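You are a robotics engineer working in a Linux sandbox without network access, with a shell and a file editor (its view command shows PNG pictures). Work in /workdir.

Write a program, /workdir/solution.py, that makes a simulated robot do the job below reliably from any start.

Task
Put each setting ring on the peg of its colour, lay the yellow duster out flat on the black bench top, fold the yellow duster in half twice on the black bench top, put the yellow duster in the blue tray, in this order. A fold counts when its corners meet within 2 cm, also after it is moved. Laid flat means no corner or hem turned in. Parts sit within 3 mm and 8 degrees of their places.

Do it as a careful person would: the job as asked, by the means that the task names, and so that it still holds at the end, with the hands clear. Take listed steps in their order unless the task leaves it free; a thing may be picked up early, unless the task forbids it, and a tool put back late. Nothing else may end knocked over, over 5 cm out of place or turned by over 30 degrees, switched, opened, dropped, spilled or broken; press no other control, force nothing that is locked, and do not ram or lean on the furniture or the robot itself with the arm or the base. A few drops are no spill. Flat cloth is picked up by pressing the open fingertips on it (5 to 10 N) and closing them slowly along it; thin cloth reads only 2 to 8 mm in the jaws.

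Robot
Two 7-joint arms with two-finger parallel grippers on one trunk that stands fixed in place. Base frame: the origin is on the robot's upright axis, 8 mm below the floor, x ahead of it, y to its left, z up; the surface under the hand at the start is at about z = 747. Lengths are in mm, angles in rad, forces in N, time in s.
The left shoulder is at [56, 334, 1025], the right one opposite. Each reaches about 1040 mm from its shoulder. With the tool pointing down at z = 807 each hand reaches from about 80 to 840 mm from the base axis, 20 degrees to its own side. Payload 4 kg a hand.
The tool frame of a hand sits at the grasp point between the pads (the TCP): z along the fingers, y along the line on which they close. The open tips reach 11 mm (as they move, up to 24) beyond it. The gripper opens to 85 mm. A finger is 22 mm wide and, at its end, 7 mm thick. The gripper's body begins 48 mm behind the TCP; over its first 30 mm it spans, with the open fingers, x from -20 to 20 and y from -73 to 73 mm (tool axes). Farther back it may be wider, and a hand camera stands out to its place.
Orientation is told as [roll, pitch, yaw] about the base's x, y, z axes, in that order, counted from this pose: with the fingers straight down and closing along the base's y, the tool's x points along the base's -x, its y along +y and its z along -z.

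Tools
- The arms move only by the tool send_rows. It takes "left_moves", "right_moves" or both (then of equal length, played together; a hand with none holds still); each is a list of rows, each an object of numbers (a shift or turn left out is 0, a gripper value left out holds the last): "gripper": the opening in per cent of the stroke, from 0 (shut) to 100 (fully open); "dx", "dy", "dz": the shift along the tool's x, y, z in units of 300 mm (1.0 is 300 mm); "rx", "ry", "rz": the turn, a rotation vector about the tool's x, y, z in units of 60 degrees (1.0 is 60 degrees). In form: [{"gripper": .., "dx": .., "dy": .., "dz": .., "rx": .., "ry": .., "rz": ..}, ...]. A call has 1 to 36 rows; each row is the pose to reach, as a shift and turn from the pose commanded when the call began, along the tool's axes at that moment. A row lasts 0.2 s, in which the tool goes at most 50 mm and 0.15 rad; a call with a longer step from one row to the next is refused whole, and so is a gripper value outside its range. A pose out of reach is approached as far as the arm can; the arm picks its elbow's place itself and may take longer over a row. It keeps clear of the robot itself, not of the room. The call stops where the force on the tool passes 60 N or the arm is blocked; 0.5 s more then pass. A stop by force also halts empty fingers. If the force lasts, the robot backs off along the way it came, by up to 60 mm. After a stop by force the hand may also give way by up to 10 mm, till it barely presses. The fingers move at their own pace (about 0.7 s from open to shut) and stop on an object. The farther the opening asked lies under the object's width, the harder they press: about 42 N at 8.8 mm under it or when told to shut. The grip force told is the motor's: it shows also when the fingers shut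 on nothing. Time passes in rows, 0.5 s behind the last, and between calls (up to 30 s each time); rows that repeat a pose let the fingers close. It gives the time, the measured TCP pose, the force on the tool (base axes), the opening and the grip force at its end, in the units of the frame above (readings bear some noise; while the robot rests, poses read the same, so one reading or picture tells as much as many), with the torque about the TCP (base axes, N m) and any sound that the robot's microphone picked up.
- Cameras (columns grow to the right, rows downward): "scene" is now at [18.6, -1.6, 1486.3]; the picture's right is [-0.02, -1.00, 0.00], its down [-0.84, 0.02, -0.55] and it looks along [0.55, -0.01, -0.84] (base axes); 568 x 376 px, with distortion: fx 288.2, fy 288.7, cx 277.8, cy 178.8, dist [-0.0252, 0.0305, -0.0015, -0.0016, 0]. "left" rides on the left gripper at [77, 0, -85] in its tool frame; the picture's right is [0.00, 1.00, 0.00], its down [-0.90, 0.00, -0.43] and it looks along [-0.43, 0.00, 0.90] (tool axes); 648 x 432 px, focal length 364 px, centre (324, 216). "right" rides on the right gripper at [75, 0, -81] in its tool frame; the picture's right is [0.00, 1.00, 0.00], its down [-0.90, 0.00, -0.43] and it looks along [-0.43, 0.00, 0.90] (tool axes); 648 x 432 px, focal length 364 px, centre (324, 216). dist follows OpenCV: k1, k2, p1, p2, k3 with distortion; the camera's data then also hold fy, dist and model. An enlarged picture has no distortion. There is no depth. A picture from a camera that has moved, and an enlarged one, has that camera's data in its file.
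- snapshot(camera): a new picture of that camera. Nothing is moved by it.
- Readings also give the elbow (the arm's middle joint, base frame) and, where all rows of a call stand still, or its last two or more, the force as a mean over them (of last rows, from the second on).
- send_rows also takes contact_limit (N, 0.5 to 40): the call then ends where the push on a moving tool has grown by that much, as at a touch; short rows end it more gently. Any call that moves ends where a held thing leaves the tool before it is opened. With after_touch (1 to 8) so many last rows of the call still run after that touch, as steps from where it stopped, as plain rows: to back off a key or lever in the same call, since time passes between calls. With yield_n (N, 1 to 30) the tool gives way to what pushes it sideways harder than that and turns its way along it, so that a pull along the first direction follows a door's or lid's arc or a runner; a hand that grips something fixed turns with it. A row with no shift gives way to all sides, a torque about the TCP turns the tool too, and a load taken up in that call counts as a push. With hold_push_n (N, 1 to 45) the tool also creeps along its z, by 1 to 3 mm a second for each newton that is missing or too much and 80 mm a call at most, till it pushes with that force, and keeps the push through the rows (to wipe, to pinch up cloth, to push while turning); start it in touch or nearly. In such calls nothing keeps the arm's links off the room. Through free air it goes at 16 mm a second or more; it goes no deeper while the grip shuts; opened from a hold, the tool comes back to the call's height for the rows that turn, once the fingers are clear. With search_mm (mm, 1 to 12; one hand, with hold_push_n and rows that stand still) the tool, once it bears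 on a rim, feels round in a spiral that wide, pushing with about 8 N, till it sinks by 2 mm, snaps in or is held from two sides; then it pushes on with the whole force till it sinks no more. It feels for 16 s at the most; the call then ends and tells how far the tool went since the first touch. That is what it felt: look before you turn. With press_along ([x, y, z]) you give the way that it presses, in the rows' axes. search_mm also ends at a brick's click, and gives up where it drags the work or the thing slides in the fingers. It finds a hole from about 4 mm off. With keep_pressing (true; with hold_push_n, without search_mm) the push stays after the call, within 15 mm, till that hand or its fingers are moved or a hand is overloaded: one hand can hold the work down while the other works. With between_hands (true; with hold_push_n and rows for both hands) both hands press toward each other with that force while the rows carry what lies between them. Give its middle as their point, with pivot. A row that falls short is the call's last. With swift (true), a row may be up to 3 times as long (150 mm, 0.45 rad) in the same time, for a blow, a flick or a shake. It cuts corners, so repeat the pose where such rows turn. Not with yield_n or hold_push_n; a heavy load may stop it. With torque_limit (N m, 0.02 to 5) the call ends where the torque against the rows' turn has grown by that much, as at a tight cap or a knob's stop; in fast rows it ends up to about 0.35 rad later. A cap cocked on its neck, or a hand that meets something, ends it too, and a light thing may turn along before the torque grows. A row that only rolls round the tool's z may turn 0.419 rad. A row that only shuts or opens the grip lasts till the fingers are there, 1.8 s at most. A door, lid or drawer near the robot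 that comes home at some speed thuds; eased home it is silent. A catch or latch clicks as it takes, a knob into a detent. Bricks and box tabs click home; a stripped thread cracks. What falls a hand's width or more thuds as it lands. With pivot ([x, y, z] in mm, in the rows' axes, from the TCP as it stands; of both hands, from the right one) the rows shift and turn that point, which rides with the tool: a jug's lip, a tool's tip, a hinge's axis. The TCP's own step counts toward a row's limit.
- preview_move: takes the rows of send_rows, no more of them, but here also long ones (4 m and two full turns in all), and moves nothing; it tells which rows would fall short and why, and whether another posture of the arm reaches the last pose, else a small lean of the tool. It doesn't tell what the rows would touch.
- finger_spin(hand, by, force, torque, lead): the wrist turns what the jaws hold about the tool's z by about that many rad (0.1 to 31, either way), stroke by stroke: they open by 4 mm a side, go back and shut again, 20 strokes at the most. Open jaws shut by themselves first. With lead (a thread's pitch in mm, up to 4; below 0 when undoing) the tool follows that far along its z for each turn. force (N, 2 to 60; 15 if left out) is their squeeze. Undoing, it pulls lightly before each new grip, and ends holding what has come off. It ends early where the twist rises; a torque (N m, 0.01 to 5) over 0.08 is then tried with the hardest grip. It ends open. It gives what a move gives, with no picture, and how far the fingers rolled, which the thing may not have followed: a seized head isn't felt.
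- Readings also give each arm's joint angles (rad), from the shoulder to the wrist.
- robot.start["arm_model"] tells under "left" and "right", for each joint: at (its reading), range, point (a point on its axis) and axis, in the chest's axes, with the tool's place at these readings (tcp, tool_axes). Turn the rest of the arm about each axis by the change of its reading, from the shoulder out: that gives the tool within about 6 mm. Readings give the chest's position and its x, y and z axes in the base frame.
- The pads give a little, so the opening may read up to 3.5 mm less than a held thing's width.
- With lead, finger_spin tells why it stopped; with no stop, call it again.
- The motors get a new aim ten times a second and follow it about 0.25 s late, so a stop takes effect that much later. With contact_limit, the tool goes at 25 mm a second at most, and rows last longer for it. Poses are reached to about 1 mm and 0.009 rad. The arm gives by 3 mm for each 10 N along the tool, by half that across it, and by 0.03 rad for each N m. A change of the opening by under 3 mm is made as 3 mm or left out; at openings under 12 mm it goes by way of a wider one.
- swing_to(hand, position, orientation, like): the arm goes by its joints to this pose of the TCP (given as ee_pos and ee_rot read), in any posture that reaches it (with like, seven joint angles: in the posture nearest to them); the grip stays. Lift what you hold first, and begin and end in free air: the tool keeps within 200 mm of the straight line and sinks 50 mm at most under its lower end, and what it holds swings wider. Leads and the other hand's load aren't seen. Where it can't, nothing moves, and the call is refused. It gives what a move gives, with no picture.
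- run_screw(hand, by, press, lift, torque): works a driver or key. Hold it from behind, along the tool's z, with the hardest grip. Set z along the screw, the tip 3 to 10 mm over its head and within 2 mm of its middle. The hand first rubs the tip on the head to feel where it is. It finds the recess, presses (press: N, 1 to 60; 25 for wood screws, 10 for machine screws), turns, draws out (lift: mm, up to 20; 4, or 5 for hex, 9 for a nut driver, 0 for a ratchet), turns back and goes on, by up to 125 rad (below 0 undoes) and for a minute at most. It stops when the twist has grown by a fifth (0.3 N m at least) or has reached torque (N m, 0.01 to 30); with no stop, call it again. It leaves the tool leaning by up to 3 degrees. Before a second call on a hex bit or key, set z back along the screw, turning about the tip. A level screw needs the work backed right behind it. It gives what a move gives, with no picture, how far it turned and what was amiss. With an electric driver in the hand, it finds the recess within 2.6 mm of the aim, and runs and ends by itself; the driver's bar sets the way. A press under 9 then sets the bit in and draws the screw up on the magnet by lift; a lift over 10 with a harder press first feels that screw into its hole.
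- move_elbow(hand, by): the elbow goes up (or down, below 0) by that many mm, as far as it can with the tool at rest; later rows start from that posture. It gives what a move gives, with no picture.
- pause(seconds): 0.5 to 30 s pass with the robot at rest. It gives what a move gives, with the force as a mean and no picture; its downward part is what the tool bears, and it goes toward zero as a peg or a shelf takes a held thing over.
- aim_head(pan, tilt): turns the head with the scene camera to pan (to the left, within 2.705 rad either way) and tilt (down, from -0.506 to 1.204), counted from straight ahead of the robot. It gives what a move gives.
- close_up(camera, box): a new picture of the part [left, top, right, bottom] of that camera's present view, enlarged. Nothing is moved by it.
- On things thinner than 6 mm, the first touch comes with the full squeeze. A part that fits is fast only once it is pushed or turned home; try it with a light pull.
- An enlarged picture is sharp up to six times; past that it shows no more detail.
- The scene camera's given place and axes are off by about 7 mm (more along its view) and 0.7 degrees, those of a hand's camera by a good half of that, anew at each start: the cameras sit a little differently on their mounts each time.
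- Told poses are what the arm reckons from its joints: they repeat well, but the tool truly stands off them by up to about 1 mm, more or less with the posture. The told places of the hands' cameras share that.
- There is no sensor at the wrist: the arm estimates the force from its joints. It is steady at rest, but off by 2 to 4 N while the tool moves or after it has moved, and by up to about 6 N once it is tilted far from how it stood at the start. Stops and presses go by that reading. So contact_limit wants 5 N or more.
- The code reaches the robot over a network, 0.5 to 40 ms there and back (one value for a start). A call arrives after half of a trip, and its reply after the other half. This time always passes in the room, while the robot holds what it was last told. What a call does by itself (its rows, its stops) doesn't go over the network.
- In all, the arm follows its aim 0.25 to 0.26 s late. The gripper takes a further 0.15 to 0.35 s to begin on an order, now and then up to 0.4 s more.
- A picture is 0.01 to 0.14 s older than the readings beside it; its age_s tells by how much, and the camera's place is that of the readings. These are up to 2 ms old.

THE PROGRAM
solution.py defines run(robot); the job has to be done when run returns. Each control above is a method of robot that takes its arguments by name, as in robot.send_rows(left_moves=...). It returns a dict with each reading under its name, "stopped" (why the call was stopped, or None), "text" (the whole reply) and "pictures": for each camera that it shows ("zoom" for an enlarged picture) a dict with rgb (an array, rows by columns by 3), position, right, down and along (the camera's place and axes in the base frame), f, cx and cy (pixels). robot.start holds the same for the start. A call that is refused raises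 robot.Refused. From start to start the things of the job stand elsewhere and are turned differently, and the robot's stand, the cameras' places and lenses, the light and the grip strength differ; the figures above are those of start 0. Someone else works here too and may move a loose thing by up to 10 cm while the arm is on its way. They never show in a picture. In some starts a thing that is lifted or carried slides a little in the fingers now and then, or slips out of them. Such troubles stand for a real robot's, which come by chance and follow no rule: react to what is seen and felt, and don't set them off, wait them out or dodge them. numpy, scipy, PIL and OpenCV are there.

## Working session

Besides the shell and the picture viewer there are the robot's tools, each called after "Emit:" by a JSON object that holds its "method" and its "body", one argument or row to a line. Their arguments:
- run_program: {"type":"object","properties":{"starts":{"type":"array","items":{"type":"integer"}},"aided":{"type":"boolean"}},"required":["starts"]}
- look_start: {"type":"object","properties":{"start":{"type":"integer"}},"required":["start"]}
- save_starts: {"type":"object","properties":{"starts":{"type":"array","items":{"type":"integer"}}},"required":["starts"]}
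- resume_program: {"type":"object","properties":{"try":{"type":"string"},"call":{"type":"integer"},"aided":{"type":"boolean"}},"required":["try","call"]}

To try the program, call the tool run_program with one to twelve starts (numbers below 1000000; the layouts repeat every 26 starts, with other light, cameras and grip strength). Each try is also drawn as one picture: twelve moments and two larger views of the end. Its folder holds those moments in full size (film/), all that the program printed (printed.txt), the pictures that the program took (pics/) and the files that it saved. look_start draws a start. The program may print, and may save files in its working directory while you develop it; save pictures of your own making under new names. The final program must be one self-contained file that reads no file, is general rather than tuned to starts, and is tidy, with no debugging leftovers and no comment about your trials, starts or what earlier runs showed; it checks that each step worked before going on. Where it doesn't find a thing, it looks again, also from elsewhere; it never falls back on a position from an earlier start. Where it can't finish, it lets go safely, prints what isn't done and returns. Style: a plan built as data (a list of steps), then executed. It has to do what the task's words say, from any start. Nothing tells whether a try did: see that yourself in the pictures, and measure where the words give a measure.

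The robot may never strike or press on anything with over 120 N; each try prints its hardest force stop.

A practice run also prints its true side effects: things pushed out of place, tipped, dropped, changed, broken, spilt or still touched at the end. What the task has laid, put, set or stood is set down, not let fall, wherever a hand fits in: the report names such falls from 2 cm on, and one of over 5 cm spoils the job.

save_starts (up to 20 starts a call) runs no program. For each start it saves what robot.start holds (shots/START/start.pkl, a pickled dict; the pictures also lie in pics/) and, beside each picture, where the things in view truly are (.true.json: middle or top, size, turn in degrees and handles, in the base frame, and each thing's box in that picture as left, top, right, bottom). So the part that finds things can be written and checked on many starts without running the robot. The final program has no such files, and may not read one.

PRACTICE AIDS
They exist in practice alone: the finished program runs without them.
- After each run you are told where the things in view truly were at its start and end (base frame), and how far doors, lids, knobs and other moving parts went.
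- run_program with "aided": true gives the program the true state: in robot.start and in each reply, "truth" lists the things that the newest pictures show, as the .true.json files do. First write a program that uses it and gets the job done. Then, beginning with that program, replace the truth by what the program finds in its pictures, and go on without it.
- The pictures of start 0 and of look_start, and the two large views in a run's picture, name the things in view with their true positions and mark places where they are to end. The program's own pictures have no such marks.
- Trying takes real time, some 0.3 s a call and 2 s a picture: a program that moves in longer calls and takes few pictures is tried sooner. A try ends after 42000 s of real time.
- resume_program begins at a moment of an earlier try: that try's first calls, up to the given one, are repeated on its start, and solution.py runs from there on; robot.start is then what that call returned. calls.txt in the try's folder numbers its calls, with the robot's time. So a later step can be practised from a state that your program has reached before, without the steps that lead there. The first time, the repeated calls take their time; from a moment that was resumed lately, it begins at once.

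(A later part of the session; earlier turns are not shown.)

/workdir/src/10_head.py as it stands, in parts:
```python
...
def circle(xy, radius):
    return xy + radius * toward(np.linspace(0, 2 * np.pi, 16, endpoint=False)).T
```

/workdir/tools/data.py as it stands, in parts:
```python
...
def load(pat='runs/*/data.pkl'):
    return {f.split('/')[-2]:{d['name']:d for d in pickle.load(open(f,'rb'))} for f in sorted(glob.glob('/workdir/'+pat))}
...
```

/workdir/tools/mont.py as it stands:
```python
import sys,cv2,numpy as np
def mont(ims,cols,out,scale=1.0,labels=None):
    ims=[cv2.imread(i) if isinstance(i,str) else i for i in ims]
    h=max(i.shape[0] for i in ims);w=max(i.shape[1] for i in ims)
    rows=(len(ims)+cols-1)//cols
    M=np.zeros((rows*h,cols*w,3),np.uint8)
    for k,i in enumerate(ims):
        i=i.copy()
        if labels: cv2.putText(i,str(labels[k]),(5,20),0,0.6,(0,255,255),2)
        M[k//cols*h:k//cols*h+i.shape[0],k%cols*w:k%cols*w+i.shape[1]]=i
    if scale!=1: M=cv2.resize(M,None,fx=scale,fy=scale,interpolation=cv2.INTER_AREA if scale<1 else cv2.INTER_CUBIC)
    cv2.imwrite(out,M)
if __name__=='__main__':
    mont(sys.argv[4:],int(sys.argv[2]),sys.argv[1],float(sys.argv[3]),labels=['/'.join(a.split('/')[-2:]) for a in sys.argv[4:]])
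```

```bash
cd /workdir && cat src/70_cloth.py
```

```text
# ---------------------------------------------------------------------------------------------
# Seeing the duster
# ---------------------------------------------------------------------------------------------

class Shape:
    """The duster's outline as one picture shows it."""

    def __init__(self, plan, mask):
        self.plan, self.mask, self.area = plan, mask, plan.area(mask)
        cells = max(cv2.findContours(mask.astype(np.uint8), cv2.RETR_EXTERNAL,
                                     cv2.CHAIN_APPROX_NONE)[0], key=len)[:, 0]
        self.outline = plan.grid[cells[:, 1], cells[:, 0]]
        self.hull, self.box = hull_of(self.outline), box_round(self.outline)
        self.middle = self.box.mean(axis=0)
        self.corners = largest_quadrangle(self.hull)

    def outermost(self, way, among=slice(None)):
        points = self.outline[among]
        return points[(points @ way).argmax()]

    def around(self, xy, radius):
        """The share of the way round a point that is cloth, and the way to that cloth."""
        ways = toward(np.linspace(0, 2 * np.pi, 120, endpoint=False)).T
        cloth = self.plan.sample(self.mask.astype(np.float32), (xy + radius * ways)[None])[0]
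        return cloth.mean(), unit(cloth @ ways)

    def bluntness(self, xy):
        """By how many degrees the outline at a point differs from a square corner."""
        return np.mean([abs(360 * self.around(xy, radius)[0] - 90) for radius in (12, 25, 50)])

    def waviness(self, a, b):
        """How far the outline strays from the straight line between two of its points."""
        return max(abs(gap([self.outline], xy)) for xy in np.linspace(a, b, 20))

    def facing(self, way):
        """The corners anticlockwise, beginning with the two whose side faces that way."""
        turns = [np.roll(self.corners, -i, axis=0) for i in range(4)]
        return max(turns, key=lambda c: unit(c[1] - c[0]) @ left_of(toward(way)))

    def is_rectangle(self, length, width, slack):
        sides = np.linalg.norm(self.corners - np.roll(self.corners, 1, axis=0), axis=1)
        misfit = min(np.abs(sides - wanted * 2).max() for wanted in ([length, width], [width, length]))
        blunt = max(min(dist(c, b) for c in self.corners) for b in self.box)
        wavy = max(map(self.waviness, self.corners, np.roll(self.corners, 1, axis=0)))
        DBG('  rect', sides, 'misfit', misfit, 'blunt', blunt, 'wavy', wavy, 'area', self.area / length / width)
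        return misfit < slack and blunt < 1.3 * slack and wavy < 0.8 * slack


def largest_quadrangle(hull):
    points = cv2.approxPolyDP(np.float32(hull), 0.7, True)[:, 0].astype(float)
    points = np.repeat(points, 1 if len(points) > 3 else 4, axis=0)
    quads = points[np.array(list(itertools.combinations(range(len(points)), 4)))]
    one, other = quads[:, 2] - quads[:, 0], quads[:, 3] - quads[:, 1]
    return quads[(one[:, 0] * other[:, 1] - one[:, 1] * other[:, 0]).argmax()]


def cloth_in(bench, plan):
    """What is yellow, with the duller shades that border on it."""
    dull = plan.coloured("warm")
    if "stand" in bench.outlines:
        foot = bench.outlines["stand"]
        top = [plan.view.lifted(xy, bench.z + BLOCK_HEIGHT, plan.z) for xy in foot]
        dull &= ~plan.shaped(plan.inside(hull_of([*foot, *top])), cv2.MORPH_DILATE, 16)
    yellow = plan.shaped(plan.coloured("yellow"), cv2.MORPH_OPEN, 4)
    grown = ndimage.binary_dilation(yellow, iterations=int(12 * plan.scale), mask=dull | yellow)
    return ndimage.binary_fill_holes(plan.shaped(grown, cv2.MORPH_CLOSE, 4))


def find_duster(bench):
    """Looks at the whole duster with the hands out of the way."""
    bench.rest()
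    for pan, tilt in (HEAD_AIM, (0.0, 0.7), (0.6, 0.95), (-0.6, 0.95)):
        bench.aim(pan, tilt)
        plan = Plan(bench.eyes.whole("scene"), (620, 0), 620, bench.z + 2, 0.4)
        for patch in plan.patches(cloth_in(bench, plan), 6000)[:1]:
            middle, half = cv2.minEnclosingCircle(np.float32(plan.grid[patch]))
            view = bench.eyes.close("scene", np.array(middle), plan.z, half + 15)
            plan = Plan(view, middle, half + 70, plan.z)
            for mask in plan.patches(cloth_in(bench, plan), 6000)[:1]:
                shape = Shape(plan, mask)
                bench.outlines["duster"] = shape.hull
                SHOW(shape)
                return shape
    raise Setback("the yellow duster was not found")


def shift_seen(bench, shape, hand, near, radius):
    """How far from where the head saw it a hand's camera finds the outline about a point."""
    plan = Plan(bench.eyes.whole(hand), near, radius + 40, shape.plan.z)
    clear = plan.seen & (plan.view.pixels(plan.grid, plan.z)[..., 1] < 0.56 * len(plan.view.rgb))
    cloth = cloth_in(bench, plan)
    outside = ndimage.distance_transform_edt(~cloth) - ndimage.distance_transform_edt(cloth | ~clear)
    outside = cv2.GaussianBlur(outside.astype(np.float32), (0, 0), 1.5)
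    clear = plan.shaped(clear, cv2.MORPH_ERODE, 20).astype(np.float32)
    points = shape.outline[np.linalg.norm(shape.outline - near, axis=1) < radius][::3]
    points = points[plan.sample(clear, points[None])[0] > 0.9] if len(points) else points
    if len(points) < 5:
        return np.zeros(2)
    shifts = np.array(list(itertools.product(np.arange(-8, 8.1, 0.5), repeat=2)))
    misfit = np.minimum(np.abs(plan.sample(outside, points + shifts[:, None])), 30).mean(axis=1)
    best = (misfit + 0.04 * np.linalg.norm(shifts, axis=1)).argmin()
    DBG('  shift', hand, shifts[best], misfit[best], len(points))
    if misfit[best] > 9:
        raise Setback("the duster is no longer where it was seen")
    return shifts[best]


# ---------------------------------------------------------------------------------------------
# Handling the duster
# ---------------------------------------------------------------------------------------------

Station = namedtuple("Station", "xy height way lean")


def choose_grips(bench, spots, hands=HANDS):
    """Shares out the spots (a place and the heading of the ridge to raise there) among the hands,
    and returns the pose in which each hand pinches."""
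    def choices(hand, xy, ridge):
        for flip, lean in itertools.product((0, np.pi), np.linspace(-0.6, 0.6, 9)):
            yaw = wound(hand, xy, ridge + flip)
            p = tip_pose(xy, bench.z + 11 * abs(np.sin(lean)), yaw, lean * toward(yaw))
            reach = min(ease(hand, p), ease(hand, shifted(p, dz=CLEAR_HEIGHT)))
            yield comfort(reach) - 150 * abs(lean) - 3 * abs(yaw - easy_yaw(hand, xy)), p

    best, grips = -np.inf, None
    for order in itertools.permutations(hands, len(spots)):
        for picks in itertools.product(*(choices(h, *spot) for h, spot in zip(order, spots))):
            poses = {h: p for h, (_, p) in zip(order, picks)}
            merit = sum(m for m, _ in picks) + comfort(apart(poses) + 15) + 0.05 * min(apart(poses), 100)
            if merit > best:
                best, grips = merit, poses
    return grips


def hover(bench, shape, grips, span, height, radius):
    """Brings the hands over their grips and checks that the duster is still there."""
    bench.go({h: shifted(p, dz=height) for h, p in grips.items()}, opening=span)
    hand = bench.ring_hand if bench.ring_hand in grips else next(iter(grips))
    shift = shift_seen(bench, shape, hand, tip_of(grips[hand])[:2], radius)
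    return {h: shifted(p, shift * (hand == bench.ring_hand)) for h, p in grips.items()}


def pinch(bench, grips, span, slack=0.0):
    """Presses the open fingertips on the cloth and closes them along it. Two hands first slide
    toward each other by `slack`, so that the cloth between them is not pulled tight."""
    arms, hands = bench.arms, list(grips)
    arms.follow({h: [shifted(p, dz=30)] for h, p in grips.items()}, opening=span)
    arms.follow({h: [shifted(p, dz=20), shifted(p, dz=2)] for h, p in grips.items()}, step=5, contact_limit=9)
    if any(arms.position(h)[2] > p[2] + 14 for h, p in grips.items()):
        raise Setback("the fingers met something above the cloth")
    arms.grip(hands, span, span, span, hold_push_n=PRESS)
    if slack:
        middle = np.mean([p[:2] for p in grips.values()], axis=0)
        arms.follow({h: [shifted(arms.pose(h), slack * unit(middle - p[:2]))] for h, p in grips.items()},
                    step=5, hold_push_n=PRESS)
    arms.grip(hands, *np.arange(span, 12, -9), 0, 0, 0, hold_push_n=PRESS)
    DBG('  pinch', [arms.width(h) for h in hands])
    if min(map(arms.width, hands)) < EMPTY:
        raise Setback("the fingers did not catch the cloth")


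def leaving(at):
    """The stations by which open fingers leave the edge that they have laid down."""
    return [at._replace(xy=at.xy + 45 * np.tan(at.lean) * toward(at.way), height=height)
            for height in (at.height + 45, CLEAR_HEIGHT)]


class Carry:
    """Hands that hold the duster and lead it, as one, along the heading `way`."""

    def __init__(self, bench, grips, way):
        self.bench, self.arms, self.way = bench, bench.arms, way
        tips = {h: tip_of(p)[:2] for h, p in grips.items()}
        self.start = np.mean(list(tips.values()), axis=0)
        self.aside = {h: (xy - self.start) @ left_of(toward(way)) for h, xy in tips.items()}
        self.yaws = {h: p[3] - way for h, p in grips.items()}
        self.splay = 0.0

    @property
    def span(self):
        return np.ptp(list(self.aside.values()))

    def widen(self, span):
        self.aside = {h: np.sign(aside) * span / 2 for h, aside in self.aside.items()}

    def poses(self, at):
        """The hands' poses at a station, and how well they suit the arms."""
        ahead, left = toward(at.way), left_of(toward(at.way))
        found = {h: within_reach(h, at.xy + aside * left, self.bench.z + at.height, at.way + self.yaws[h],
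                                 at.lean * ahead + self.splay * np.sign(aside) * left)
                 for h, aside in self.aside.items()}
        poses = {h: p for h, (_, p) in found.items()}
        return poses, sum(merit for merit, _ in found.values()) + comfort(apart(poses) + 20)

    def through(self, *stations, step=30, **options):
        poses = [self.poses(at)[0] for at in stations]
        self.arms.follow({h: [p[h] for p in poses] for h in self.aside}, step=step, **options)
        if min(map(self.arms.width, self.aside)) < EMPTY:
            raise Setback("the duster slipped out of the fingers")

    def let_go(self, at):
        self.arms.grip(list(self.aside), 34)
        self.bench.set_down = None
        clear = [self.poses(station)[0] for station in leaving(at)]
        self.arms.follow({h: [p[h] for p in clear] for h in self.aside})


def runway(middle, way, length, lean=0.0):
    """The stations by which cloth that hangs `length` long is laid round `middle`: its hem
    brushes the bench first, so that it trails, and the rest follows."""
    end = middle + (length / 2 - 22) * toward(way)
    return [Station(end - back * toward(way), height, way, lean) for back, height in
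            ((1.35 * length + 10, 1.05 * length + 5), (0.82 * length, 0.78 * length), (20, 25), (0, 14))]


def choose_runway(carry, length, width, stations_for, place, ways, turn=0.7):
    """Where to lay the hanging cloth: clear of other things, within reach, and as near to
    `place` and to one of the headings `ways` as that allows."""
    room = carry.bench.room()
    middles = np.array(list(itertools.product(range(300, 720, 15), range(-330, 400, 15))), float)
    under = np.array(list(itertools.product(np.linspace(-0.5, 0.5, 9) * length,
                                            np.linspace(-0.5, 0.5, 9) * width)))
    options = []
    for way, off in itertools.product(ways, np.arange(-turn, turn + 0.05, 0.1)):
        axes = np.array([toward(way + off), left_of(toward(way + off))])
        free = room(middles[:, None] + under @ axes).min(axis=1)
        behind = room(middles[:, None] + (under[:9] - [length / 4, 0]) @ axes, edges=False).min(axis=1)
        merit = (2 * comfort(free - 10) + comfort(behind + 25) - 40 * abs(off)
                 - 0.06 * np.linalg.norm(middles - place, axis=1))
        options += [(merit[i], way + off, middles[i]) for i in np.argsort(-merit)[:150:3]]
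    best, stations = -np.inf, None
    for merit, way, middle in sorted(options, key=lambda option: -option[0])[:500]:
        if merit > best:
            trial = stations_for(middle, way)
            merit += carry.poses(trial[0])[1] / 2 + min(carry.poses(at)[1] for at in (trial[-1], *leaving(trial[-1])))
            if merit > best:
                best, stations = merit, trial
    DBG('  runway', stations[-1].xy, np.degrees(stations[-1].way), best)
    return stations


def take_up(bench, shape, grips, way, span, slack=0.0, sight=(70, 60)):
    grips = hover(bench, shape, grips, span, *sight)
    DBG('  grips', *[(h, tip_of(p)[:2], np.degrees(p[3:])) for h, p in grips.items()], apart(grips))
    pinch(bench, grips, span, slack)
    return Carry(bench, {h: bench.arms.pose(h) for h in grips}, way)
```

```bash
cd /workdir && cat src/75_flat.py src/78_fold.py; cat src/dev.py; cat tmp/exp.py; cat tools/exp.sh tools/log.sh tools/last.sh
```

```text
# ---------------------------------------------------------------------------------------------
# Laying the duster flat
# ---------------------------------------------------------------------------------------------

def is_flat(shape):
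    side = np.sqrt(shape.area)
    return side > 260 and shape.is_rectangle(side, side, 14)


def front_of_heap(shape):
    """The left and right ends of the bunched edge that a heap turns to the robot."""
    right = shape.outermost(unit([-1, -0.6]))
    spacing = np.linalg.norm(shape.outline - right, axis=1)
    return shape.outermost(unit([-1, 0.8]), (spacing > 0.5 * min(spacing.max(), 230)) & (spacing < 180)), right


def spot_behind(shape, end, back, margin):
    """The point nearest to 45 mm behind `end` that lies `margin` within the outline."""
    within = shape.plan.grid[ndimage.distance_transform_edt(shape.mask) > margin]
    offsets = within - (end + 45 * back)
    return within[np.hypot(2 * offsets @ back, offsets @ left_of(back)).argmin()]


def open_out(bench, shape):
    """Hangs the duster up by two places behind its near edge and draws it onto the bench over
    the front edge, which combs out the two corners that come last."""
    heaped = shape.area < 200 ** 2
    left, right = front_of_heap(shape) if heaped else shape.facing(np.pi)[:2]
    across = unit(left - right)
    way, span = heading(-left_of(across)), 56 if heaped else 40
    spots = [spot_behind(shape, end, toward(way), 19 if heaped else 42) for end in (left, right)]
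    splay = np.clip((150 - dist(*spots)) / 160, 0, 0.55)
    grips = {}
    for hand, xy, side in zip(HANDS, spots, (1, -1)):
        p = within_reach(hand, xy, bench.z, way + np.pi, side * splay * across)[1]
        grips[hand] = shifted(p, dz=np.abs(axes_of(p)[2, :2]) @ [11, span / 2 + 5])
    carry = take_up(bench, shape, grips, heading(left_of(spots[1] - spots[0])), span)
    carry.splay = splay
    hanging = Station(HANGING_PLACE, 380, 0, 0)
    carry.through(Station(carry.start, 70, carry.way, 0), step=20)
    carry.through(Station((carry.start + HANGING_PLACE) / 2, 280, carry.way / 2, 0), hanging)
    if carry.span < 200:
        carry.widen(200)
        carry.through(hanging, step=3, contact_limit=6)
        carry.widen(dist(*(tip_of(bench.arms.pose(h)) for h in HANDS)) - 6)
        DBG('  span', carry.span)
    carry.splay = np.clip((150 - carry.span) / 160, 0, 0.55)
    SHOW(bench.eyes.close("scene", HANGING_PLACE, bench.z + 250, 280))

    def over_the_edge(middle, way):
        end = middle + (LARGEST_SIDE / 2 - 40) * toward(way)
        start = end - (bench.onto_bench(end) + 30) / (bench.front[1] @ toward(way)) * toward(way)
        return [Station(start, 380, way, 0), Station(start, 220, way, 0),
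                Station(end - 40 * toward(way), 45, way, 0), Station(end, 16, way, 0)]

    stations = choose_runway(carry, LARGEST_SIDE, LARGEST_SIDE - 30, over_the_edge, WORK_PLACE, [heading(bench.front[1])])
    carry.through(*stations)
    carry.let_go(stations[-1])


def shows_hem(shape):
    """Whether the near side runs between two free corners."""
    left, right = shape.facing(np.pi)[:2]
    DBG('  hem', dist(left, right), shape.bluntness(left), shape.bluntness(right), shape.waviness(left, right))
    return dist(left, right) > 250 and max(shape.bluntness(left), shape.bluntness(right)) < 22


def lay_by_corners(bench, shape):
    """Hangs the duster up by its two near corners and lays it down behind them."""
    left, right = shape.facing(np.pi)[:2]
    side = dist(left, right)
    inward = [shape.around(corner, 25)[1] for corner in (left, right)]
    spots = [(corner + 15 * way, heading(way) + np.pi / 2) for corner, way in zip((left, right), inward)]
    carry = take_up(bench, shape, choose_grips(bench, spots), np.pi + heading(left_of(right - left)), 34, slack=6)
    stations = choose_runway(carry, side, side, lambda *at: runway(*at, side), WORK_PLACE, [np.pi], 1.6)
    carry.through(Station(carry.start, 50, carry.way, 0), step=17)
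    carry.widen(carry.span - 4)
    carry.through(Station((2 * carry.start + stations[0].xy) / 3, side, carry.way, 0), *stations)
    DBG('  widths', [bench.arms.width(h) for h in HANDS], [bench.arms.force(h)[1] for h in HANDS])
    carry.let_go(stations[-1])


def lay_flat(bench):
    combed = False
    for _ in range(3):
        shape = find_duster(bench)
        if is_flat(shape):
            bench.duster_side = np.sqrt(shape.area)
            return
        if combed and shows_hem(shape):
            lay_by_corners(bench, shape)
            combed = False
        else:
            if _: break
            open_out(bench, shape)
            combed = True
    raise Setback("the duster does not lie flat yet")


# ---------------------------------------------------------------------------------------------
# Folding the duster and putting it away
# ---------------------------------------------------------------------------------------------

def fold(bench, shape, way, inset, span, lean, place, ways):
    """Folds the cloth in half: lifts it by its middle line and lays it down behind that line,
    which then faces the heading `way`."""
    corners = shape.facing(way)
    left, right = (corners[1] + corners[2]) / 2, (corners[3] + corners[0]) / 2
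    across = unit(left - right)
    ahead, length = -left_of(across), dist(corners[:2].mean(axis=0), corners[2:].mean(axis=0)) / 2
    spots = [(xy - 2.5 * ahead, heading(across)) for xy in (left - inset * across, right + inset * across)]
    carry = take_up(bench, shape, choose_grips(bench, spots), heading(ahead), span, sight=(150, length + 50))
    stations = choose_runway(carry, length, dist(left, right), lambda *at: runway(*at, length, lean), place, ways)
    carry.through(Station(carry.start, 60, carry.way, 0), Station(carry.start, length + 10, carry.way, 0),
                  *stations)
    carry.let_go(stations[-1])
    bench.crease = stations[-1].way


def fold_once(bench):
    side, shape = bench.duster_side, find_duster(bench)
    if is_flat(shape):
        fold(bench, shape, -np.pi / 2, 50, 40, 0.17, WORK_PLACE, [-np.pi / 2])
        shape = find_duster(bench)
    if not shape.is_rectangle(side, side / 2, 15):
        raise Setback("the first fold is not even")


def fold_again(bench):
    side, shape = bench.duster_side, find_duster(bench)
    if shape.is_rectangle(side, side / 2, 15):
        fold(bench, shape, bench.crease + np.pi / 2, side / 4 - 59, 63, 0.5, WORK_PLACE, [0])
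        shape = find_duster(bench)
    if not shape.is_rectangle(side / 2, side / 2, 18):
        raise Setback("the second fold is not even")


def way_into_tray(carry, side):
    """The stations by which the folded duster is drawn over the rim into the tray's middle."""
    tray, options = carry.bench.outlines["tray"], []
    middle, t = tray.mean(axis=0), np.linspace(0, 1, 9)[1:, None]
    for edge in tray - np.roll(tray, 1, axis=0):
        way = carry.way + wrap(heading(edge) - carry.way)
        gate = middle - (np.linalg.norm(edge) / 2 + 20) * toward(way)
        pull = dist(carry.start, gate) / 3
        curve = ((1 - t) ** 3 * carry.start + 3 * (1 - t) ** 2 * t * (carry.start + pull * toward(carry.way))
                 + 3 * (1 - t) * t ** 2 * (gate - pull * toward(way)) + t ** 3 * gate)
        end = middle + (side / 2 - 37) * toward(way)
        stations = [Station(xy, min(50, 22 + 110 * share), carry.way + share * (way - carry.way), 0)
                    for xy, share in zip(curve, t[:, 0])]
        stations += [Station(end - back * toward(way), height, way, 0) for back, height in ((60, 50), (0, 28), (0, 15))]
        straight = heading(gate - carry.start)
        turning = abs(wrap(straight - carry.way)) + abs(wrap(way - straight))
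        options.append((min(carry.poses(at)[1] for at in stations) - 40 * turning, stations))
    return max(options, key=lambda option: option[0])[1]


def put_in_tray(bench):
    side, shape = bench.duster_side / 2, find_duster(bench)
    right, left = shape.facing(bench.crease)[:2]
    ahead = left_of(unit(right - left))
    hand = min(HANDS, key=lambda h: dist(SHOULDER[h], bench.outlines["tray"].mean(axis=0)))
    grips = choose_grips(bench, [((left + right) / 2 - 26 * ahead, heading(left - right))], [hand])
    carry = take_up(bench, shape, grips, heading(ahead), 54, sight=(70, 120))
    stations = way_into_tray(carry, side)
    carry.through(*stations)
    carry.let_go(stations[-1])
    bench.crease = stations[-1].way
    shape = find_duster(bench)
    shape.is_rectangle(side, side, 18)

# ---- development harness (not part of the final program) ----
import time, pickle
A=np.array; rad=np.radians; DEV=None
np.set_printoptions(precision=1,suppress=True,linewidth=200)
class Dev:
    def __init__(s,robot,verbose=True):
        s._r=robot; s.Refused=robot.Refused; s.n=0; s.start=robot.start; s.T={}; s.v=verbose; s.log=open('log.txt','w'); s.cam=None; s.t0=time.time()
        if 'left_ee_pos' not in s.start: s.start=s.pause(seconds=0.5)
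        s.note(s.start); globals()['DEV']=s; s.shapes=[]
    def note(s,o):
        for x in o.get('truth',[]): s.T[x['name']]=x
    def say(s,*a):
        print(*a,file=s.log,flush=True)
        if s.v: print(*a)
    def __getattr__(s,name):
        def f(**k):
            t=time.time()
            try: o=getattr(s._r,name)(**k)
            except s._r.Refused as e:
                s.say('>> REFUSED',name,e); raise
            s.n+=1; s.note(o)
            if 'left_ee_pos' in o:
                ex=[l for l in o['text'].split('\n') if not l.startswith(('t:','left_','right_','chest','head pan','left joints','right joints'))]
                nr=len(k.get('left_moves',k.get('right_moves',[])))
                s.say('>>',s.n,name[:5],nr,f"{time.time()-t:.0f}s t{o['t']}",*[f"| {h[0]} {o[h+'_ee_pos']} y{np.degrees(o[h+'_ee_rot'][2]):.0f} F{o.get(h+'_mean force',o[h+'_contact_force'])} w{o[h+'_width']} e{o[h+'_elbow'][1]:.0f} j{o[h+'_joint angles'][6]:.1f}" for h in HANDS if h+'_moves' in k or k.get('hand')==h or name=='pause'],*[e[:160] for e in ex])
            else: print('>>',s.n,name,k if name!='preview_move' else '',file=s.log,flush=True)
            return o
        return f
    def see(s,P=None,r=220,name='',cam='scene'):
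        if P is None or s.cam is None or cam!='scene':
            o=s.snapshot(camera=cam); c=o['pictures'][cam]
            if cam=='scene': s.cam=c
        else: c=s.cam
        if P is not None:
            d=A(P,float)-c['position']; z=d@c['along']; u=c['cx']+c['f']*(d@c['right'])/z; v=c['cy']+c['f']*(d@c['down'])/z
            H,W=c['rgb'].shape[:2]; h=min(r*c['f']/z,H/2); w=min(h*1.5,W/2); u=np.clip(u,w,W-w); v=np.clip(v,h,H-h)
            o=s.close_up(camera=cam,box=[int(u-w),int(v-h),int(u+w),int(v+h)]); c=o['pictures']['zoom']
        cv2.imwrite(f'v{s.n:03d}_{name}.png',c['rgb'][:,:,::-1]); s.tell(name); return c
    def tell(s,name=''):
        d=s.T.get('yellow duster')
        if d: s.say('   duster',name,A(d['own_corners']).astype(int).tolist(),'open',d['lies_open'],'top',d['top_z'],{k:v for k,v in d.items() if k not in('name','centre','corners','own_corners','lies_open','top_z')} or '')
    @property
    def C(s): return A(s.T['yellow duster']['own_corners'])[:,:2]
    @property
    def z(s): return s.T['black bench top']['top'][2]
PARK={'left':pose((330,400),1030,np.pi),'right':pose((330,-400),1030,np.pi)}
def home(a):
    for h in HANDS:
        a.call('swing_to',hand=h,position=list(PARK[h][:3]),orientation=[0,0,float(np.pi)],like=[-0.25,0.15,0,1.9,0,1.1,0])
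def park(a): a.follow({h:[PARK[h]] for h in HANDS})
def xpinch(r,a,grips,z,w=40,force=7,n=5,hover=110):
    """grips {hand:(xy,yaw)}"""
    a.follow({h:[pose(xy,z+hover,yaw),pose(xy,z+40,yaw)] for h,(xy,yaw) in grips.items()},opening=w)
    a.follow({h:[pose(xy,z+27,yaw)] for h,(xy,yaw) in grips.items()},step=7)
    a.grip(list(grips),w,*np.linspace(w,0,n),0,hold_push_n=force)
def ypinch(r,a,G,z,reach,w,force=6,n=6,hover=110,shut=0):
    """G {hand:(tip xy, outward heading, yaw)}; inner pad stays `reach` from the tip"""
    mid={h:c-toward(o)*(reach-w/2) for h,(c,o,y) in G.items()}
    a.follow({h:[pose(mid[h],z+hover,G[h][2]),pose(mid[h],z+45,G[h][2]),pose(mid[h],z+33,G[h][2]),pose(mid[h],z+28,G[h][2])] for h in G},opening=w)
    a.grip(list(G),w,w,w,hold_push_n=force)
    mv={}
    for h,(c,o,y) in G.items():
        d=a.axes(h).T@np.r_[-toward(o),0]; s=np.sign(d[1])
        ws=list(np.linspace(w,shut,n+1)[1:])+[shut]*3
        sh=[0,0]+[(w-max(x,2))/2 for x in ws[:-2]]
        mv[h+'_moves']=[{'gripper':float(x/.85),'dy':float(s*y/300)} for x,y in zip(ws,sh)]
    a.call('send_rows',**mv)
def zpinch(r,a,grips,z,w=50,force=8,n=5,hover=110):
    a.follow({h:[pose(xy,z+hover,yaw),pose(xy,z+40,yaw)] for h,(xy,yaw) in grips.items()},opening=w)
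    a.follow({h:[pose(xy,z+26,yaw)] for h,(xy,yaw) in grips.items()},step=7)
    a.grip(list(grips),w,w,w,hold_push_n=force)
    a.grip(list(grips),*np.linspace(w,16,n),0,0,0,hold_push_n=force)
def DBG(*a):
    np.set_printoptions(precision=1,suppress=True,linewidth=200,legacy='1.25')
    f=lambda x: round(float(x),2) if isinstance(x,(float,np.floating)) else tuple(map(f,x)) if isinstance(x,tuple) else x
    t=' '.join(str(f(x)) for x in a).replace('array(','').replace('])',']')
    print(f'#{DEV.n}',t,file=DEV.log,flush=True)
def spread(r):
    C=A(r.T['yellow duster']['own_corners']); return [int(dist(C[i],C[j])) for i,j in ((0,1),(1,2),(2,3),(3,0),(0,2),(1,3))]
def tip(xy,zz,yaw,lean=(0,0)):
    p=pose(xy,zz,yaw,lean); p[:3]-=TIP*axes_of(p)[:,2]; return p
def pairf(a,G,n,z):
    def pair(pts,**kw): return a.follow({h:[tip(G[h][0]+n*d,z+hh,G[h][1],n*rad(l)) for d,hh,l in pts] for h in G},**kw)
    return pair
def sil(r,z,mid,half=260):
    c=r.see((*mid,z),half*0.6,'sil'); p=Plan(View(c,np.eye(3),np.zeros(6)),mid,half,z+3)
    return p.grid[p.patches(p.coloured('yellow'),5000)[0]]
def tow(pts,back,L):
    """poses along pts [(x,y,h)], heading of a trailer whose tail is at back"""
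    out=[]; pts=A(pts,float)
    for p,q in zip(pts,pts[1:]):
        for s in np.linspace(p,q,int(dist(p,q)/22)+2)[1:]:
            d=unit(s[:2]-back); back=s[:2]-d*L; out.append((s[:2],s[2],d))
    return out

def SHOW(x):
    r=DEV
    if isinstance(x,View): cv2.imwrite(f'w{r.n:03d}.png',np.uint8(np.clip(x.rgb,0,255))[:,:,::-1]); return
    v=x.plan.view; im=np.uint8(np.clip(v.rgb,0,255))[:,:,::-1].copy(); z=x.plan.z
    for u in v.pixels(x.outline[::4],z): cv2.circle(im,tuple(np.round(u).astype(int)),0,(255,0,255),1)
    for u in v.pixels(x.corners,z): cv2.circle(im,tuple(np.round(u).astype(int)),6,(0,255,0),1)
    d=r.T.get('yellow duster')
    if d:
        for i,c in enumerate(d['own_corners']):
            u=v.pixels(c[:2],c[2]).astype(int); cv2.circle(im,tuple(u),2,(0,0,255),-1); cv2.putText(im,str(i),tuple(u+6),0,0.5,(255,255,255),1)
        cv2.putText(im,f"{d['lies_open']} {spread(r)}",(5,im.shape[0]-8),0,0.6,(255,255,255),1); DBG('TRUE',d['lies_open'],spread(r),A(d['own_corners']).astype(int).tolist())
    cv2.imwrite(f'v{r.n:03d}.png',im)
    r.shapes.append(dict(n=r.n,rgb=np.uint8(np.clip(v.rgb,0,255)),place=v.place,axes=v.axes,lens=v.lens,z=z,outline=x.outline,truth=d)); pickle.dump(r.shapes,open('shapes.pkl','wb'))
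def run(robot):
    r=Dev(robot,False); b=Bench(r)
    steps=[(get_ready,),(feel_bench,),(find_stand,),(find_duster,),(find_rings,*COLOURS)]+[(put_ring,c) for c in COLOURS]+[(calibrate_head,),(find_tray,),(lay_flat,),(fold_once,),(fold_again,),(put_in_tray,)]
    for f,*a in steps:
        for k in range(2):
            DBG('STEP',f.__name__,*a)
            try: f(b,*a); break
            except Setback as e:
                print('SETBACK',r.n,f.__name__,e); DBG('SETBACK',e)
                if f is not put_ring: return
    print(spread(r),f'{time.time()-r.t0:.0f}s')
#!/bin/bash
# solution.py = library + harness + experiment (stdin, or the last one with "again")
cd /workdir; [ "$1" = again ] || cat > tmp/exp.py
cat src/[0-8]*.py src/dev.py tmp/exp.py > solution.py; python3 tools/lint.py
#!/bin/bash
# debug lines of a run from a pattern on
sed -n "/${2:-STEP lay_flat}/,\$p" /workdir/runs/$1/log.txt | grep '^#' | cut -c1-${3:-230}
#!/bin/bash
# montage of the v*.png of the newest (or given) run
cd /workdir; D=${3:-$(ls -d runs/* | sort -V | tail -1)}; echo $D
python3 tools/mont.py tmp/a.png ${1:-3} ${2:-0.8} $D/v*.png
```

```bash
cd /workdir && for s in 0 1 2 4; do echo == $s; tools/log.sh 038_start$s; ls runs/038_start$s/*.png; done; python3 tools/mont.py tmp/a.png 4 0.7 runs/038_start0/[vw]*.png runs/038_start4/[vw]*.png
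```

```text
== 0
#100 STEP lay_flat
#103 TRUE 0.23 [137, 190, 152, 97, 150, 228] [[665, 9, 748], [665, -128, 748], [812, -10, 774], [707, 97, 748]]
#105   shift left [-8. -4.] 1.45 24
#105   grips ('left', [687.7,  -5.6], [184.9,  -1.4,  16.2]) ('right', [ 697.7, -109.6], [184.9,   1.4, -16.2]) 7.94
#109   pinch [3.6, 4.4]
#112   span 154.64
#113   runway [559.7 188.9] 3.66 -16.31
#119 TRUE 0.42 [231, 177, 223, 133, 251, 295] [[505, 309, 748], [543, 82, 772], [367, 99, 757], [372, 322, 748]]
#119   hem 252.45 13.96 48.54 25.11
#119 SETBACK the duster does not lie flat yet
runs/038_start0/film.png
runs/038_start0/v029.png
runs/038_start0/v103.png
runs/038_start0/v119.png
runs/038_start0/w113.png
== 1
#98 STEP lay_flat
#101 TRUE 0.23 [120, 195, 118, 111, 163, 211] [[619, -131, 734], [582, -246, 734], [770, -194, 736], [721, -86, 734]]
#103   shift left [-7.5 -2.5] 1.03 25
#103   grips ('left', [ 634.7, -141.3], [170.5,   3.4,  20.3]) ('right', [ 617.7, -232.3], [170.5,  -3.4, -20.3]) 10.32
#107   pinch [2.9, 2.4]
#110   span 193.71
#111   runway [574.7 293.4] 3.44 -119.24
#117 TRUE 0.65 [271, 187, 352, 214, 386, 348] [[530, 439, 736], [554, 169, 737], [389, 79, 734], [316, 424, 734]]
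#117   rect [350.1 271.8 250.4 272.3] misfit 55.4 blunt 72.65 wavy 20.46 area 1.0
#117   hem 350.07 16.85 7.87 20.46
#119   shift left [-1.  0.] 0.3 28
#119   grips ('left', [326.9, 412.8], [229.7,   0. ,   0. ]) ('right', [392.8,  92.7], [151.,   0.,   0.]) 201.59
#124   pinch [2.9, 2.4]
#124   runway [267. 300.] 180.0 -282.59
#127   widths [2.9, 2.4] [0.6, -1.1]
#132 TRUE 0.99 [351, 344, 342, 345, 493, 483] [[597, 477, 745], [594, 126, 734], [250, 126, 734], [252, 468, 734]]
#132   rect [348.  353.3 348.  354.3] misfit 11.88 blunt 19.24 wavy 16.05 area 1.0
#132 SETBACK the duster does not lie flat yet
runs/038_start1/film.png
runs/038_start1/v030.png
runs/038_start1/v101.png
runs/038_start1/v117.png
runs/038_start1/v132.png
runs/038_start1/w111.png
== 2
#95 STEP lay_flat
#98 TRUE 0.22 [127, 183, 112, 129, 124, 237] [[683, 96, 747], [650, -27, 744], [785, 75, 816], [795, 161, 744]]
#100   shift left [-4.  -0.5] 1.58 26
#100   grips ('left', [701.5, 110.3], [175.5,   1.1,  14.1]) ('right', [690.5,   0.3], [175.5,  -1.1, -14.1]) 6.85
#104   pinch [2.4, 5.2]
#107   span 183.01
#108   runway [589.6 115.1] 4.12 -20.67
#114 TRUE 0.57 [234, 175, 349, 116, 305, 329] [[506, 209, 746], [573, -16, 745], [410, -81, 744], [406, 268, 744]]
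#114   rect [254.3 229.1 225.1 349. ] misfit 74.95 blunt 63.58 wavy 27.11 area 1.0
#114   hem 349.02 15.41 16.4 27.11
#116   shift left [-0.5  0. ] 0.29 31
#116   grips ('left', [414. , 256.1], [219.3,   0. ,   0. ]) ('right', [417.4, -69.3], [143.3,   0. ,   0. ]) 198.57
#121   pinch [2.4, 2.0]
#121   runway [297.5  60. ] 180.0 -79.07
#124   widths [2.4, 1.6] [0.2, -0.2]
#129 TRUE 0.99 [353, 345, 338, 346, 494, 482] [[630, 241, 748], [629, -112, 744], [284, -112, 744], [284, 226, 744]]
#129   rect [343.  348.  353.  350.3] misfit 15.26 blunt 15.71 wavy 10.0 area 1.0
#129 SETBACK the duster does not lie flat yet
runs/038_start2/film.png
runs/038_start2/v029.png
runs/038_start2/v098.png
runs/038_start2/v114.png
runs/038_start2/v129.png
runs/038_start2/w108.png
== 4
#100 STEP lay_flat
#103 TRUE 0.22 [154, 177, 144, 145, 158, 265] [[618, 13, 740], [682, -128, 740], [766, 18, 796], [691, 137, 761]]
#105   shift left [-7.  -1.5] 2.65 28
#105   grips ('left', [658.4,   6.1], [201.2,  -6. ,  15.6]) ('right', [696.4, -89.9], [201.2,   6. , -15.6]) 8.17
#109   pinch [2.4, 4.8]
#112   span 162.09
#113   runway [619.4  73.4] 5.48 -1.8
#119 TRUE 0.53 [227, 151, 239, 191, 280, 289] [[578, 203, 755], [593, -24, 741], [452, -44, 794], [388, 180, 740]]
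#119   rect [272.  200.8 261.1 268.1] misfit 61.8 blunt 73.93 wavy 33.64 area 1.0
#119   hem 272.05 16.71 46.7 33.64
#119 SETBACK the duster does not lie flat yet
runs/038_start4/film.png
runs/038_start4/v028.png
runs/038_start4/v103.png
runs/038_start4/v119.png
runs/038_start4/w113.png
```

View /workdir/tmp/a.png

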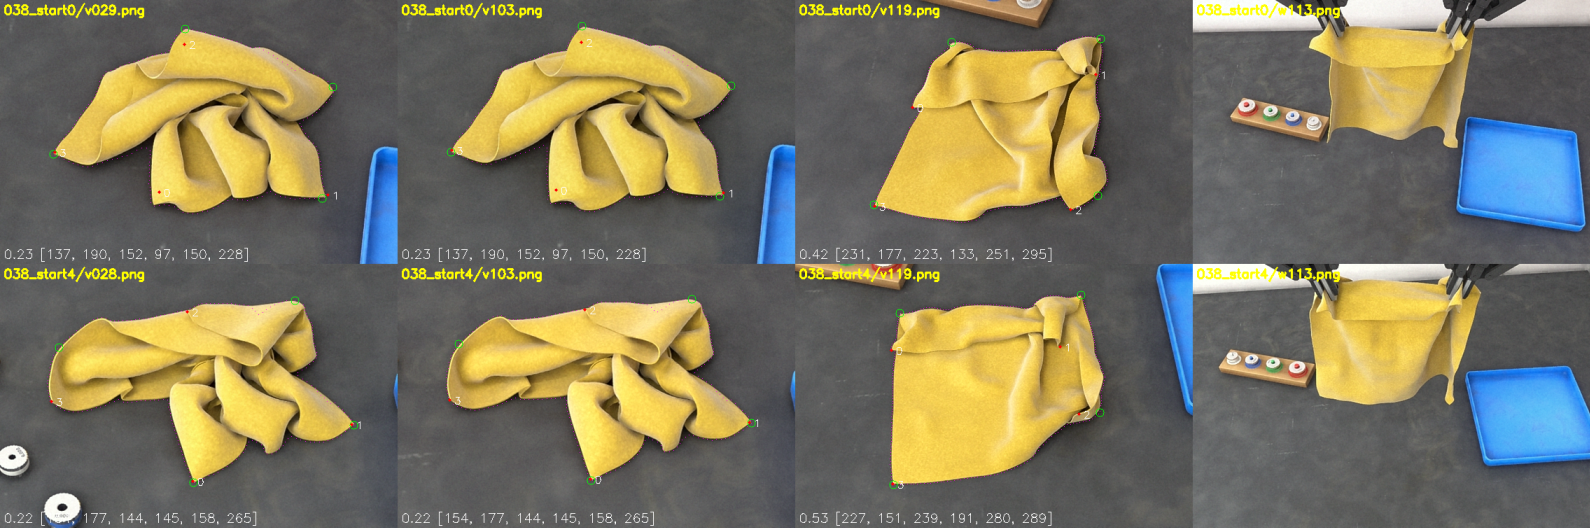

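```bash
cd /workdir && python3 tools/mont.py tmp/a.png 4 0.75 runs/038_start1/v101.png runs/038_start1/w*.png runs/038_start1/v117.png runs/038_start1/v132.png runs/038_start2/v098.png runs/038_start2/w*.png runs/038_start2/v114.png runs/038_start2/v129.png; python3 tools/mont.py tmp/b.png 2 1.4 runs/038_start0/w*.png runs/038_start0/v119.png runs/038_start4/w*.png runs/038_start4/v119.png
```

```text
(no output)
```

View /workdir/tmp/a.png

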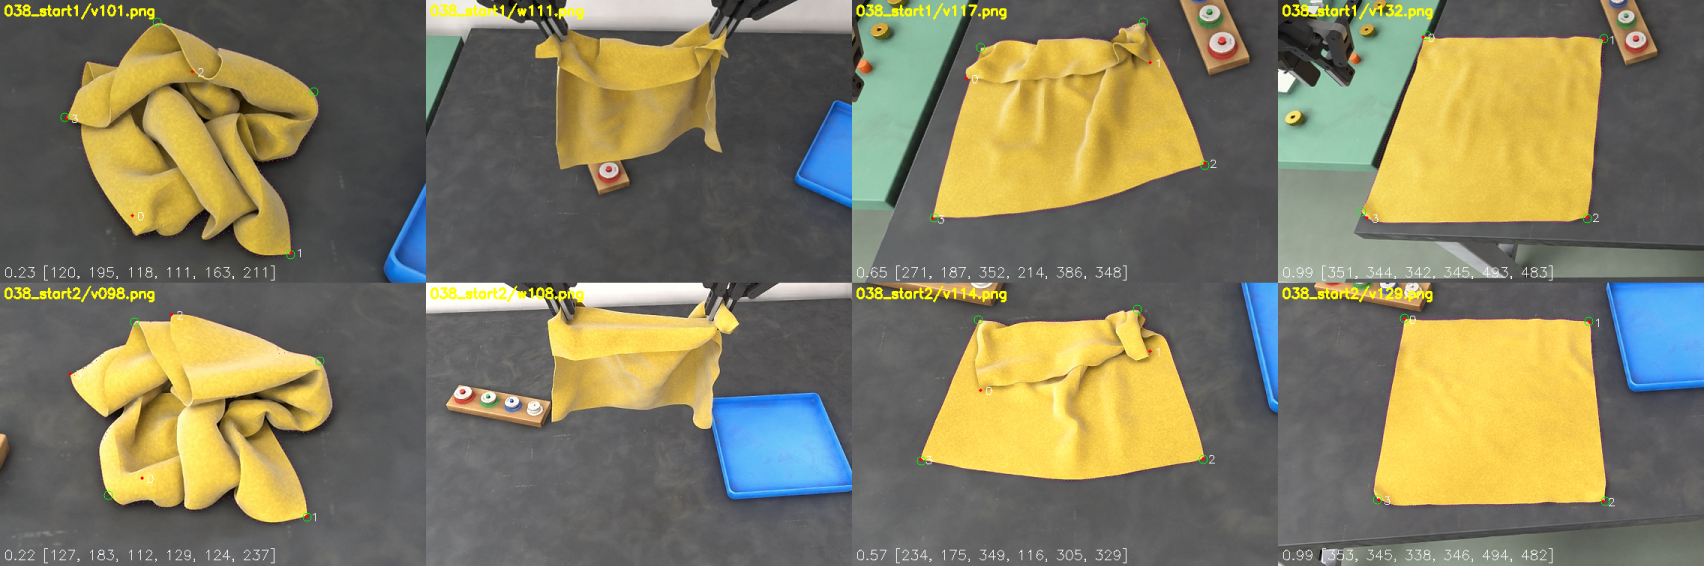

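View /workdir/tmp/b.png

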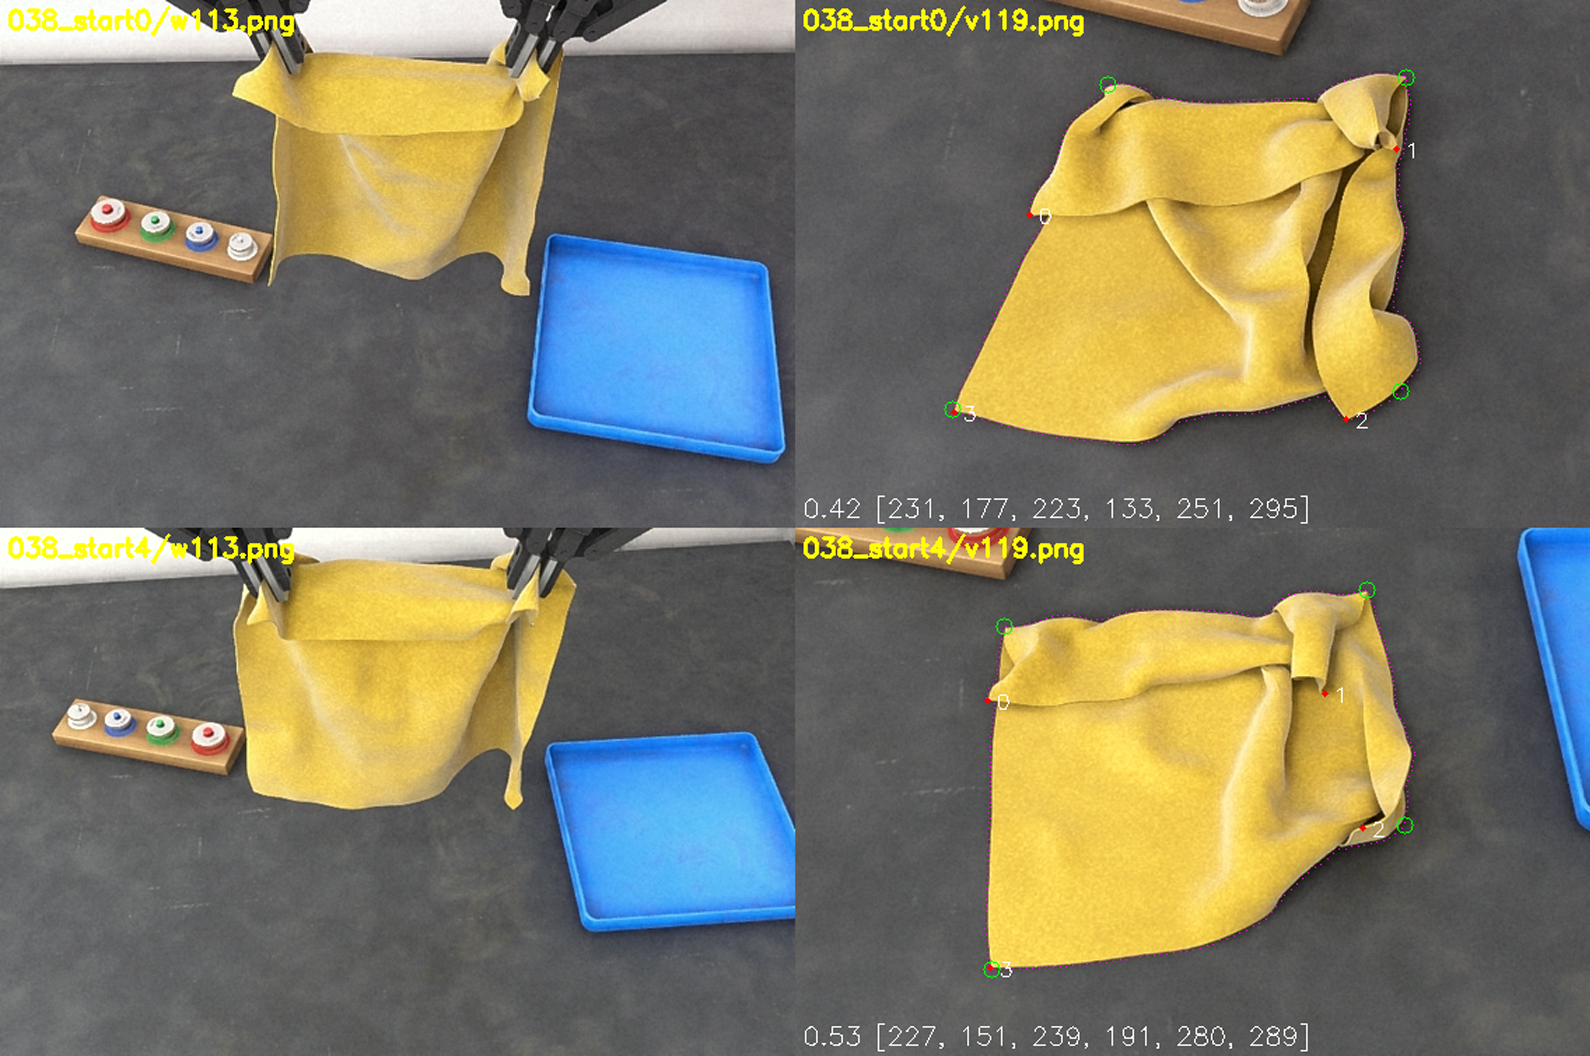

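```bash
cd /workdir && cat tools/data.py; ls shots; python3 -c "
import json,glob
f=glob.glob('shots/1/**/*scene*.true.json',recursive=True)[0]
d=json.load(open(f))
for x in (d if isinstance(d,list) else d.get('things',d)):
    if any(k in x['name'] for k in ('bench','tray','stand','block','duster')): print(x)
print([x['name'] for x in (d if isinstance(d,list) else d.get('things',d))])
"
```

```text
import pickle,glob,sys,numpy as np,cv2
sys.path.insert(0,'/workdir/tools')
from mont import mont
def load(pat='runs/*/data.pkl'):
    return {f.split('/')[-2]:{d['name']:d for d in pickle.load(open(f,'rb'))} for f in sorted(glob.glob('/workdir/'+pat))}
def bgr(d): return np.ascontiguousarray(d['pic']['rgb'][:,:,::-1])
def lib():
    g={}
    exec(compile(''.join(open(f).read() for f in sorted(glob.glob('/workdir/src/[0-8]*.py'))),'lib','exec'),g); return g
0
1
10
11
12
13
14
15
2
3
4
5
6
7
8
9
{'name': 'wooden peg stand', 'centre': [647.0, 88.0, 753.0], 'size': [220.0, 64.0, 38.0], 'yaw': -159.0, 'tilt': 0, 'foot_top_z': [734.0, 772.0], 'box': [174, 116, 225, 174]}
{'name': 'yellow duster', 'centre': [693.0, -189.0, 756.0], 'corners': [[776.0, -106.0, 744.0], [594.0, -131.0, 744.0], [582.0, -246.0, 734.0], [762.0, -264.0, 736.0]], 'top_z': 814.0, 'own_corners': [[619.0, -131.0, 734.0], [582.0, -246.0, 734.0], [770.0, -194.0, 736.0], [721.0, -86.0, 734.0]], 'lies_open': 0.23, 'box': [251, 92, 309, 143]}
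{'name': 'black bench top', 'top': [629.0, -133.0, 734.0], 'size': [1190.0, 840.0], 'yaw': -92.0}
{'name': 'tray', 'top': [598.0, -478.0, 738.0], 'size': [244.0, 244.0], 'yaw': -122.0}
['wooden peg stand', 'white-banded setting ring', 'blue-banded setting ring', 'green-banded setting ring', 'red-banded setting ring', 'yellow duster', 'black bench top', 'tray']
```

```bash
cd /workdir && cat > tools/layouts.py <<'E'
import json,glob,numpy as np,cv2
def rect(c,s,yaw):
    a=np.radians(yaw); u=np.array([np.cos(a),np.sin(a)]); v=np.array([-u[1],u[0]])
    return np.array([np.array(c[:2])+i*s[0]/2*u+j*s[1]/2*v for i,j in((1,1),(-1,1),(-1,-1),(1,-1))])
def layouts():
    L={}
    for s in range(16):
        d=json.load(open(glob.glob(f'/workdir/shots/{s}/**/*scene*.true.json',recursive=True)[0]))
        T={x['name']:x for x in (d if isinstance(d,list) else d['things'])}
        b,t,p,u=T['black bench top'],T['tray'],T['wooden peg stand'],T['yellow duster']
        L[s]=dict(z=b['top'][2],bench=rect(b['top'],b['size'],b['yaw']),tray=rect(t['top'],[250,250],t['yaw']),stand=rect(p['centre'],p['size'],p['yaw']),duster=np.array(u['corners'])[:,:2],own=np.array(u['own_corners']),T=T)
    return L
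def draw(l,extra=(),name=''):
    im=np.full((260,380,3),255,np.uint8); f=lambda p:np.int32(np.c_[190-np.array(p)[:,1]/4,290-np.array(p)[:,0]/4])
    for k,c in(('bench',(90,90,90)),('tray',(255,100,0)),('stand',(40,120,200)),('duster',(0,220,220))): cv2.fillPoly(im,[f(l[k])],c)
    for e,c in extra: cv2.polylines(im,[f(e)],True,c,1)
    for x in range(200,1100,100):
        for y in range(-600,700,100): cv2.circle(im,tuple(f([[x,y]])[0]),2 if (x,y)==(500,0) else 0,(0,255,0),-1)
    cv2.putText(im,str(name),(3,18),0,0.6,(0,0,255),2); return im
if __name__=='__main__':
    L=layouts(); ims=[draw(l,name=s) for s,l in L.items()]
    cv2.imwrite('/workdir/tmp/a.png',np.vstack([np.hstack(ims[i:i+4]) for i in range(0,16,4)]))
E
python3 tools/layouts.py
```

```text
(no output)
```

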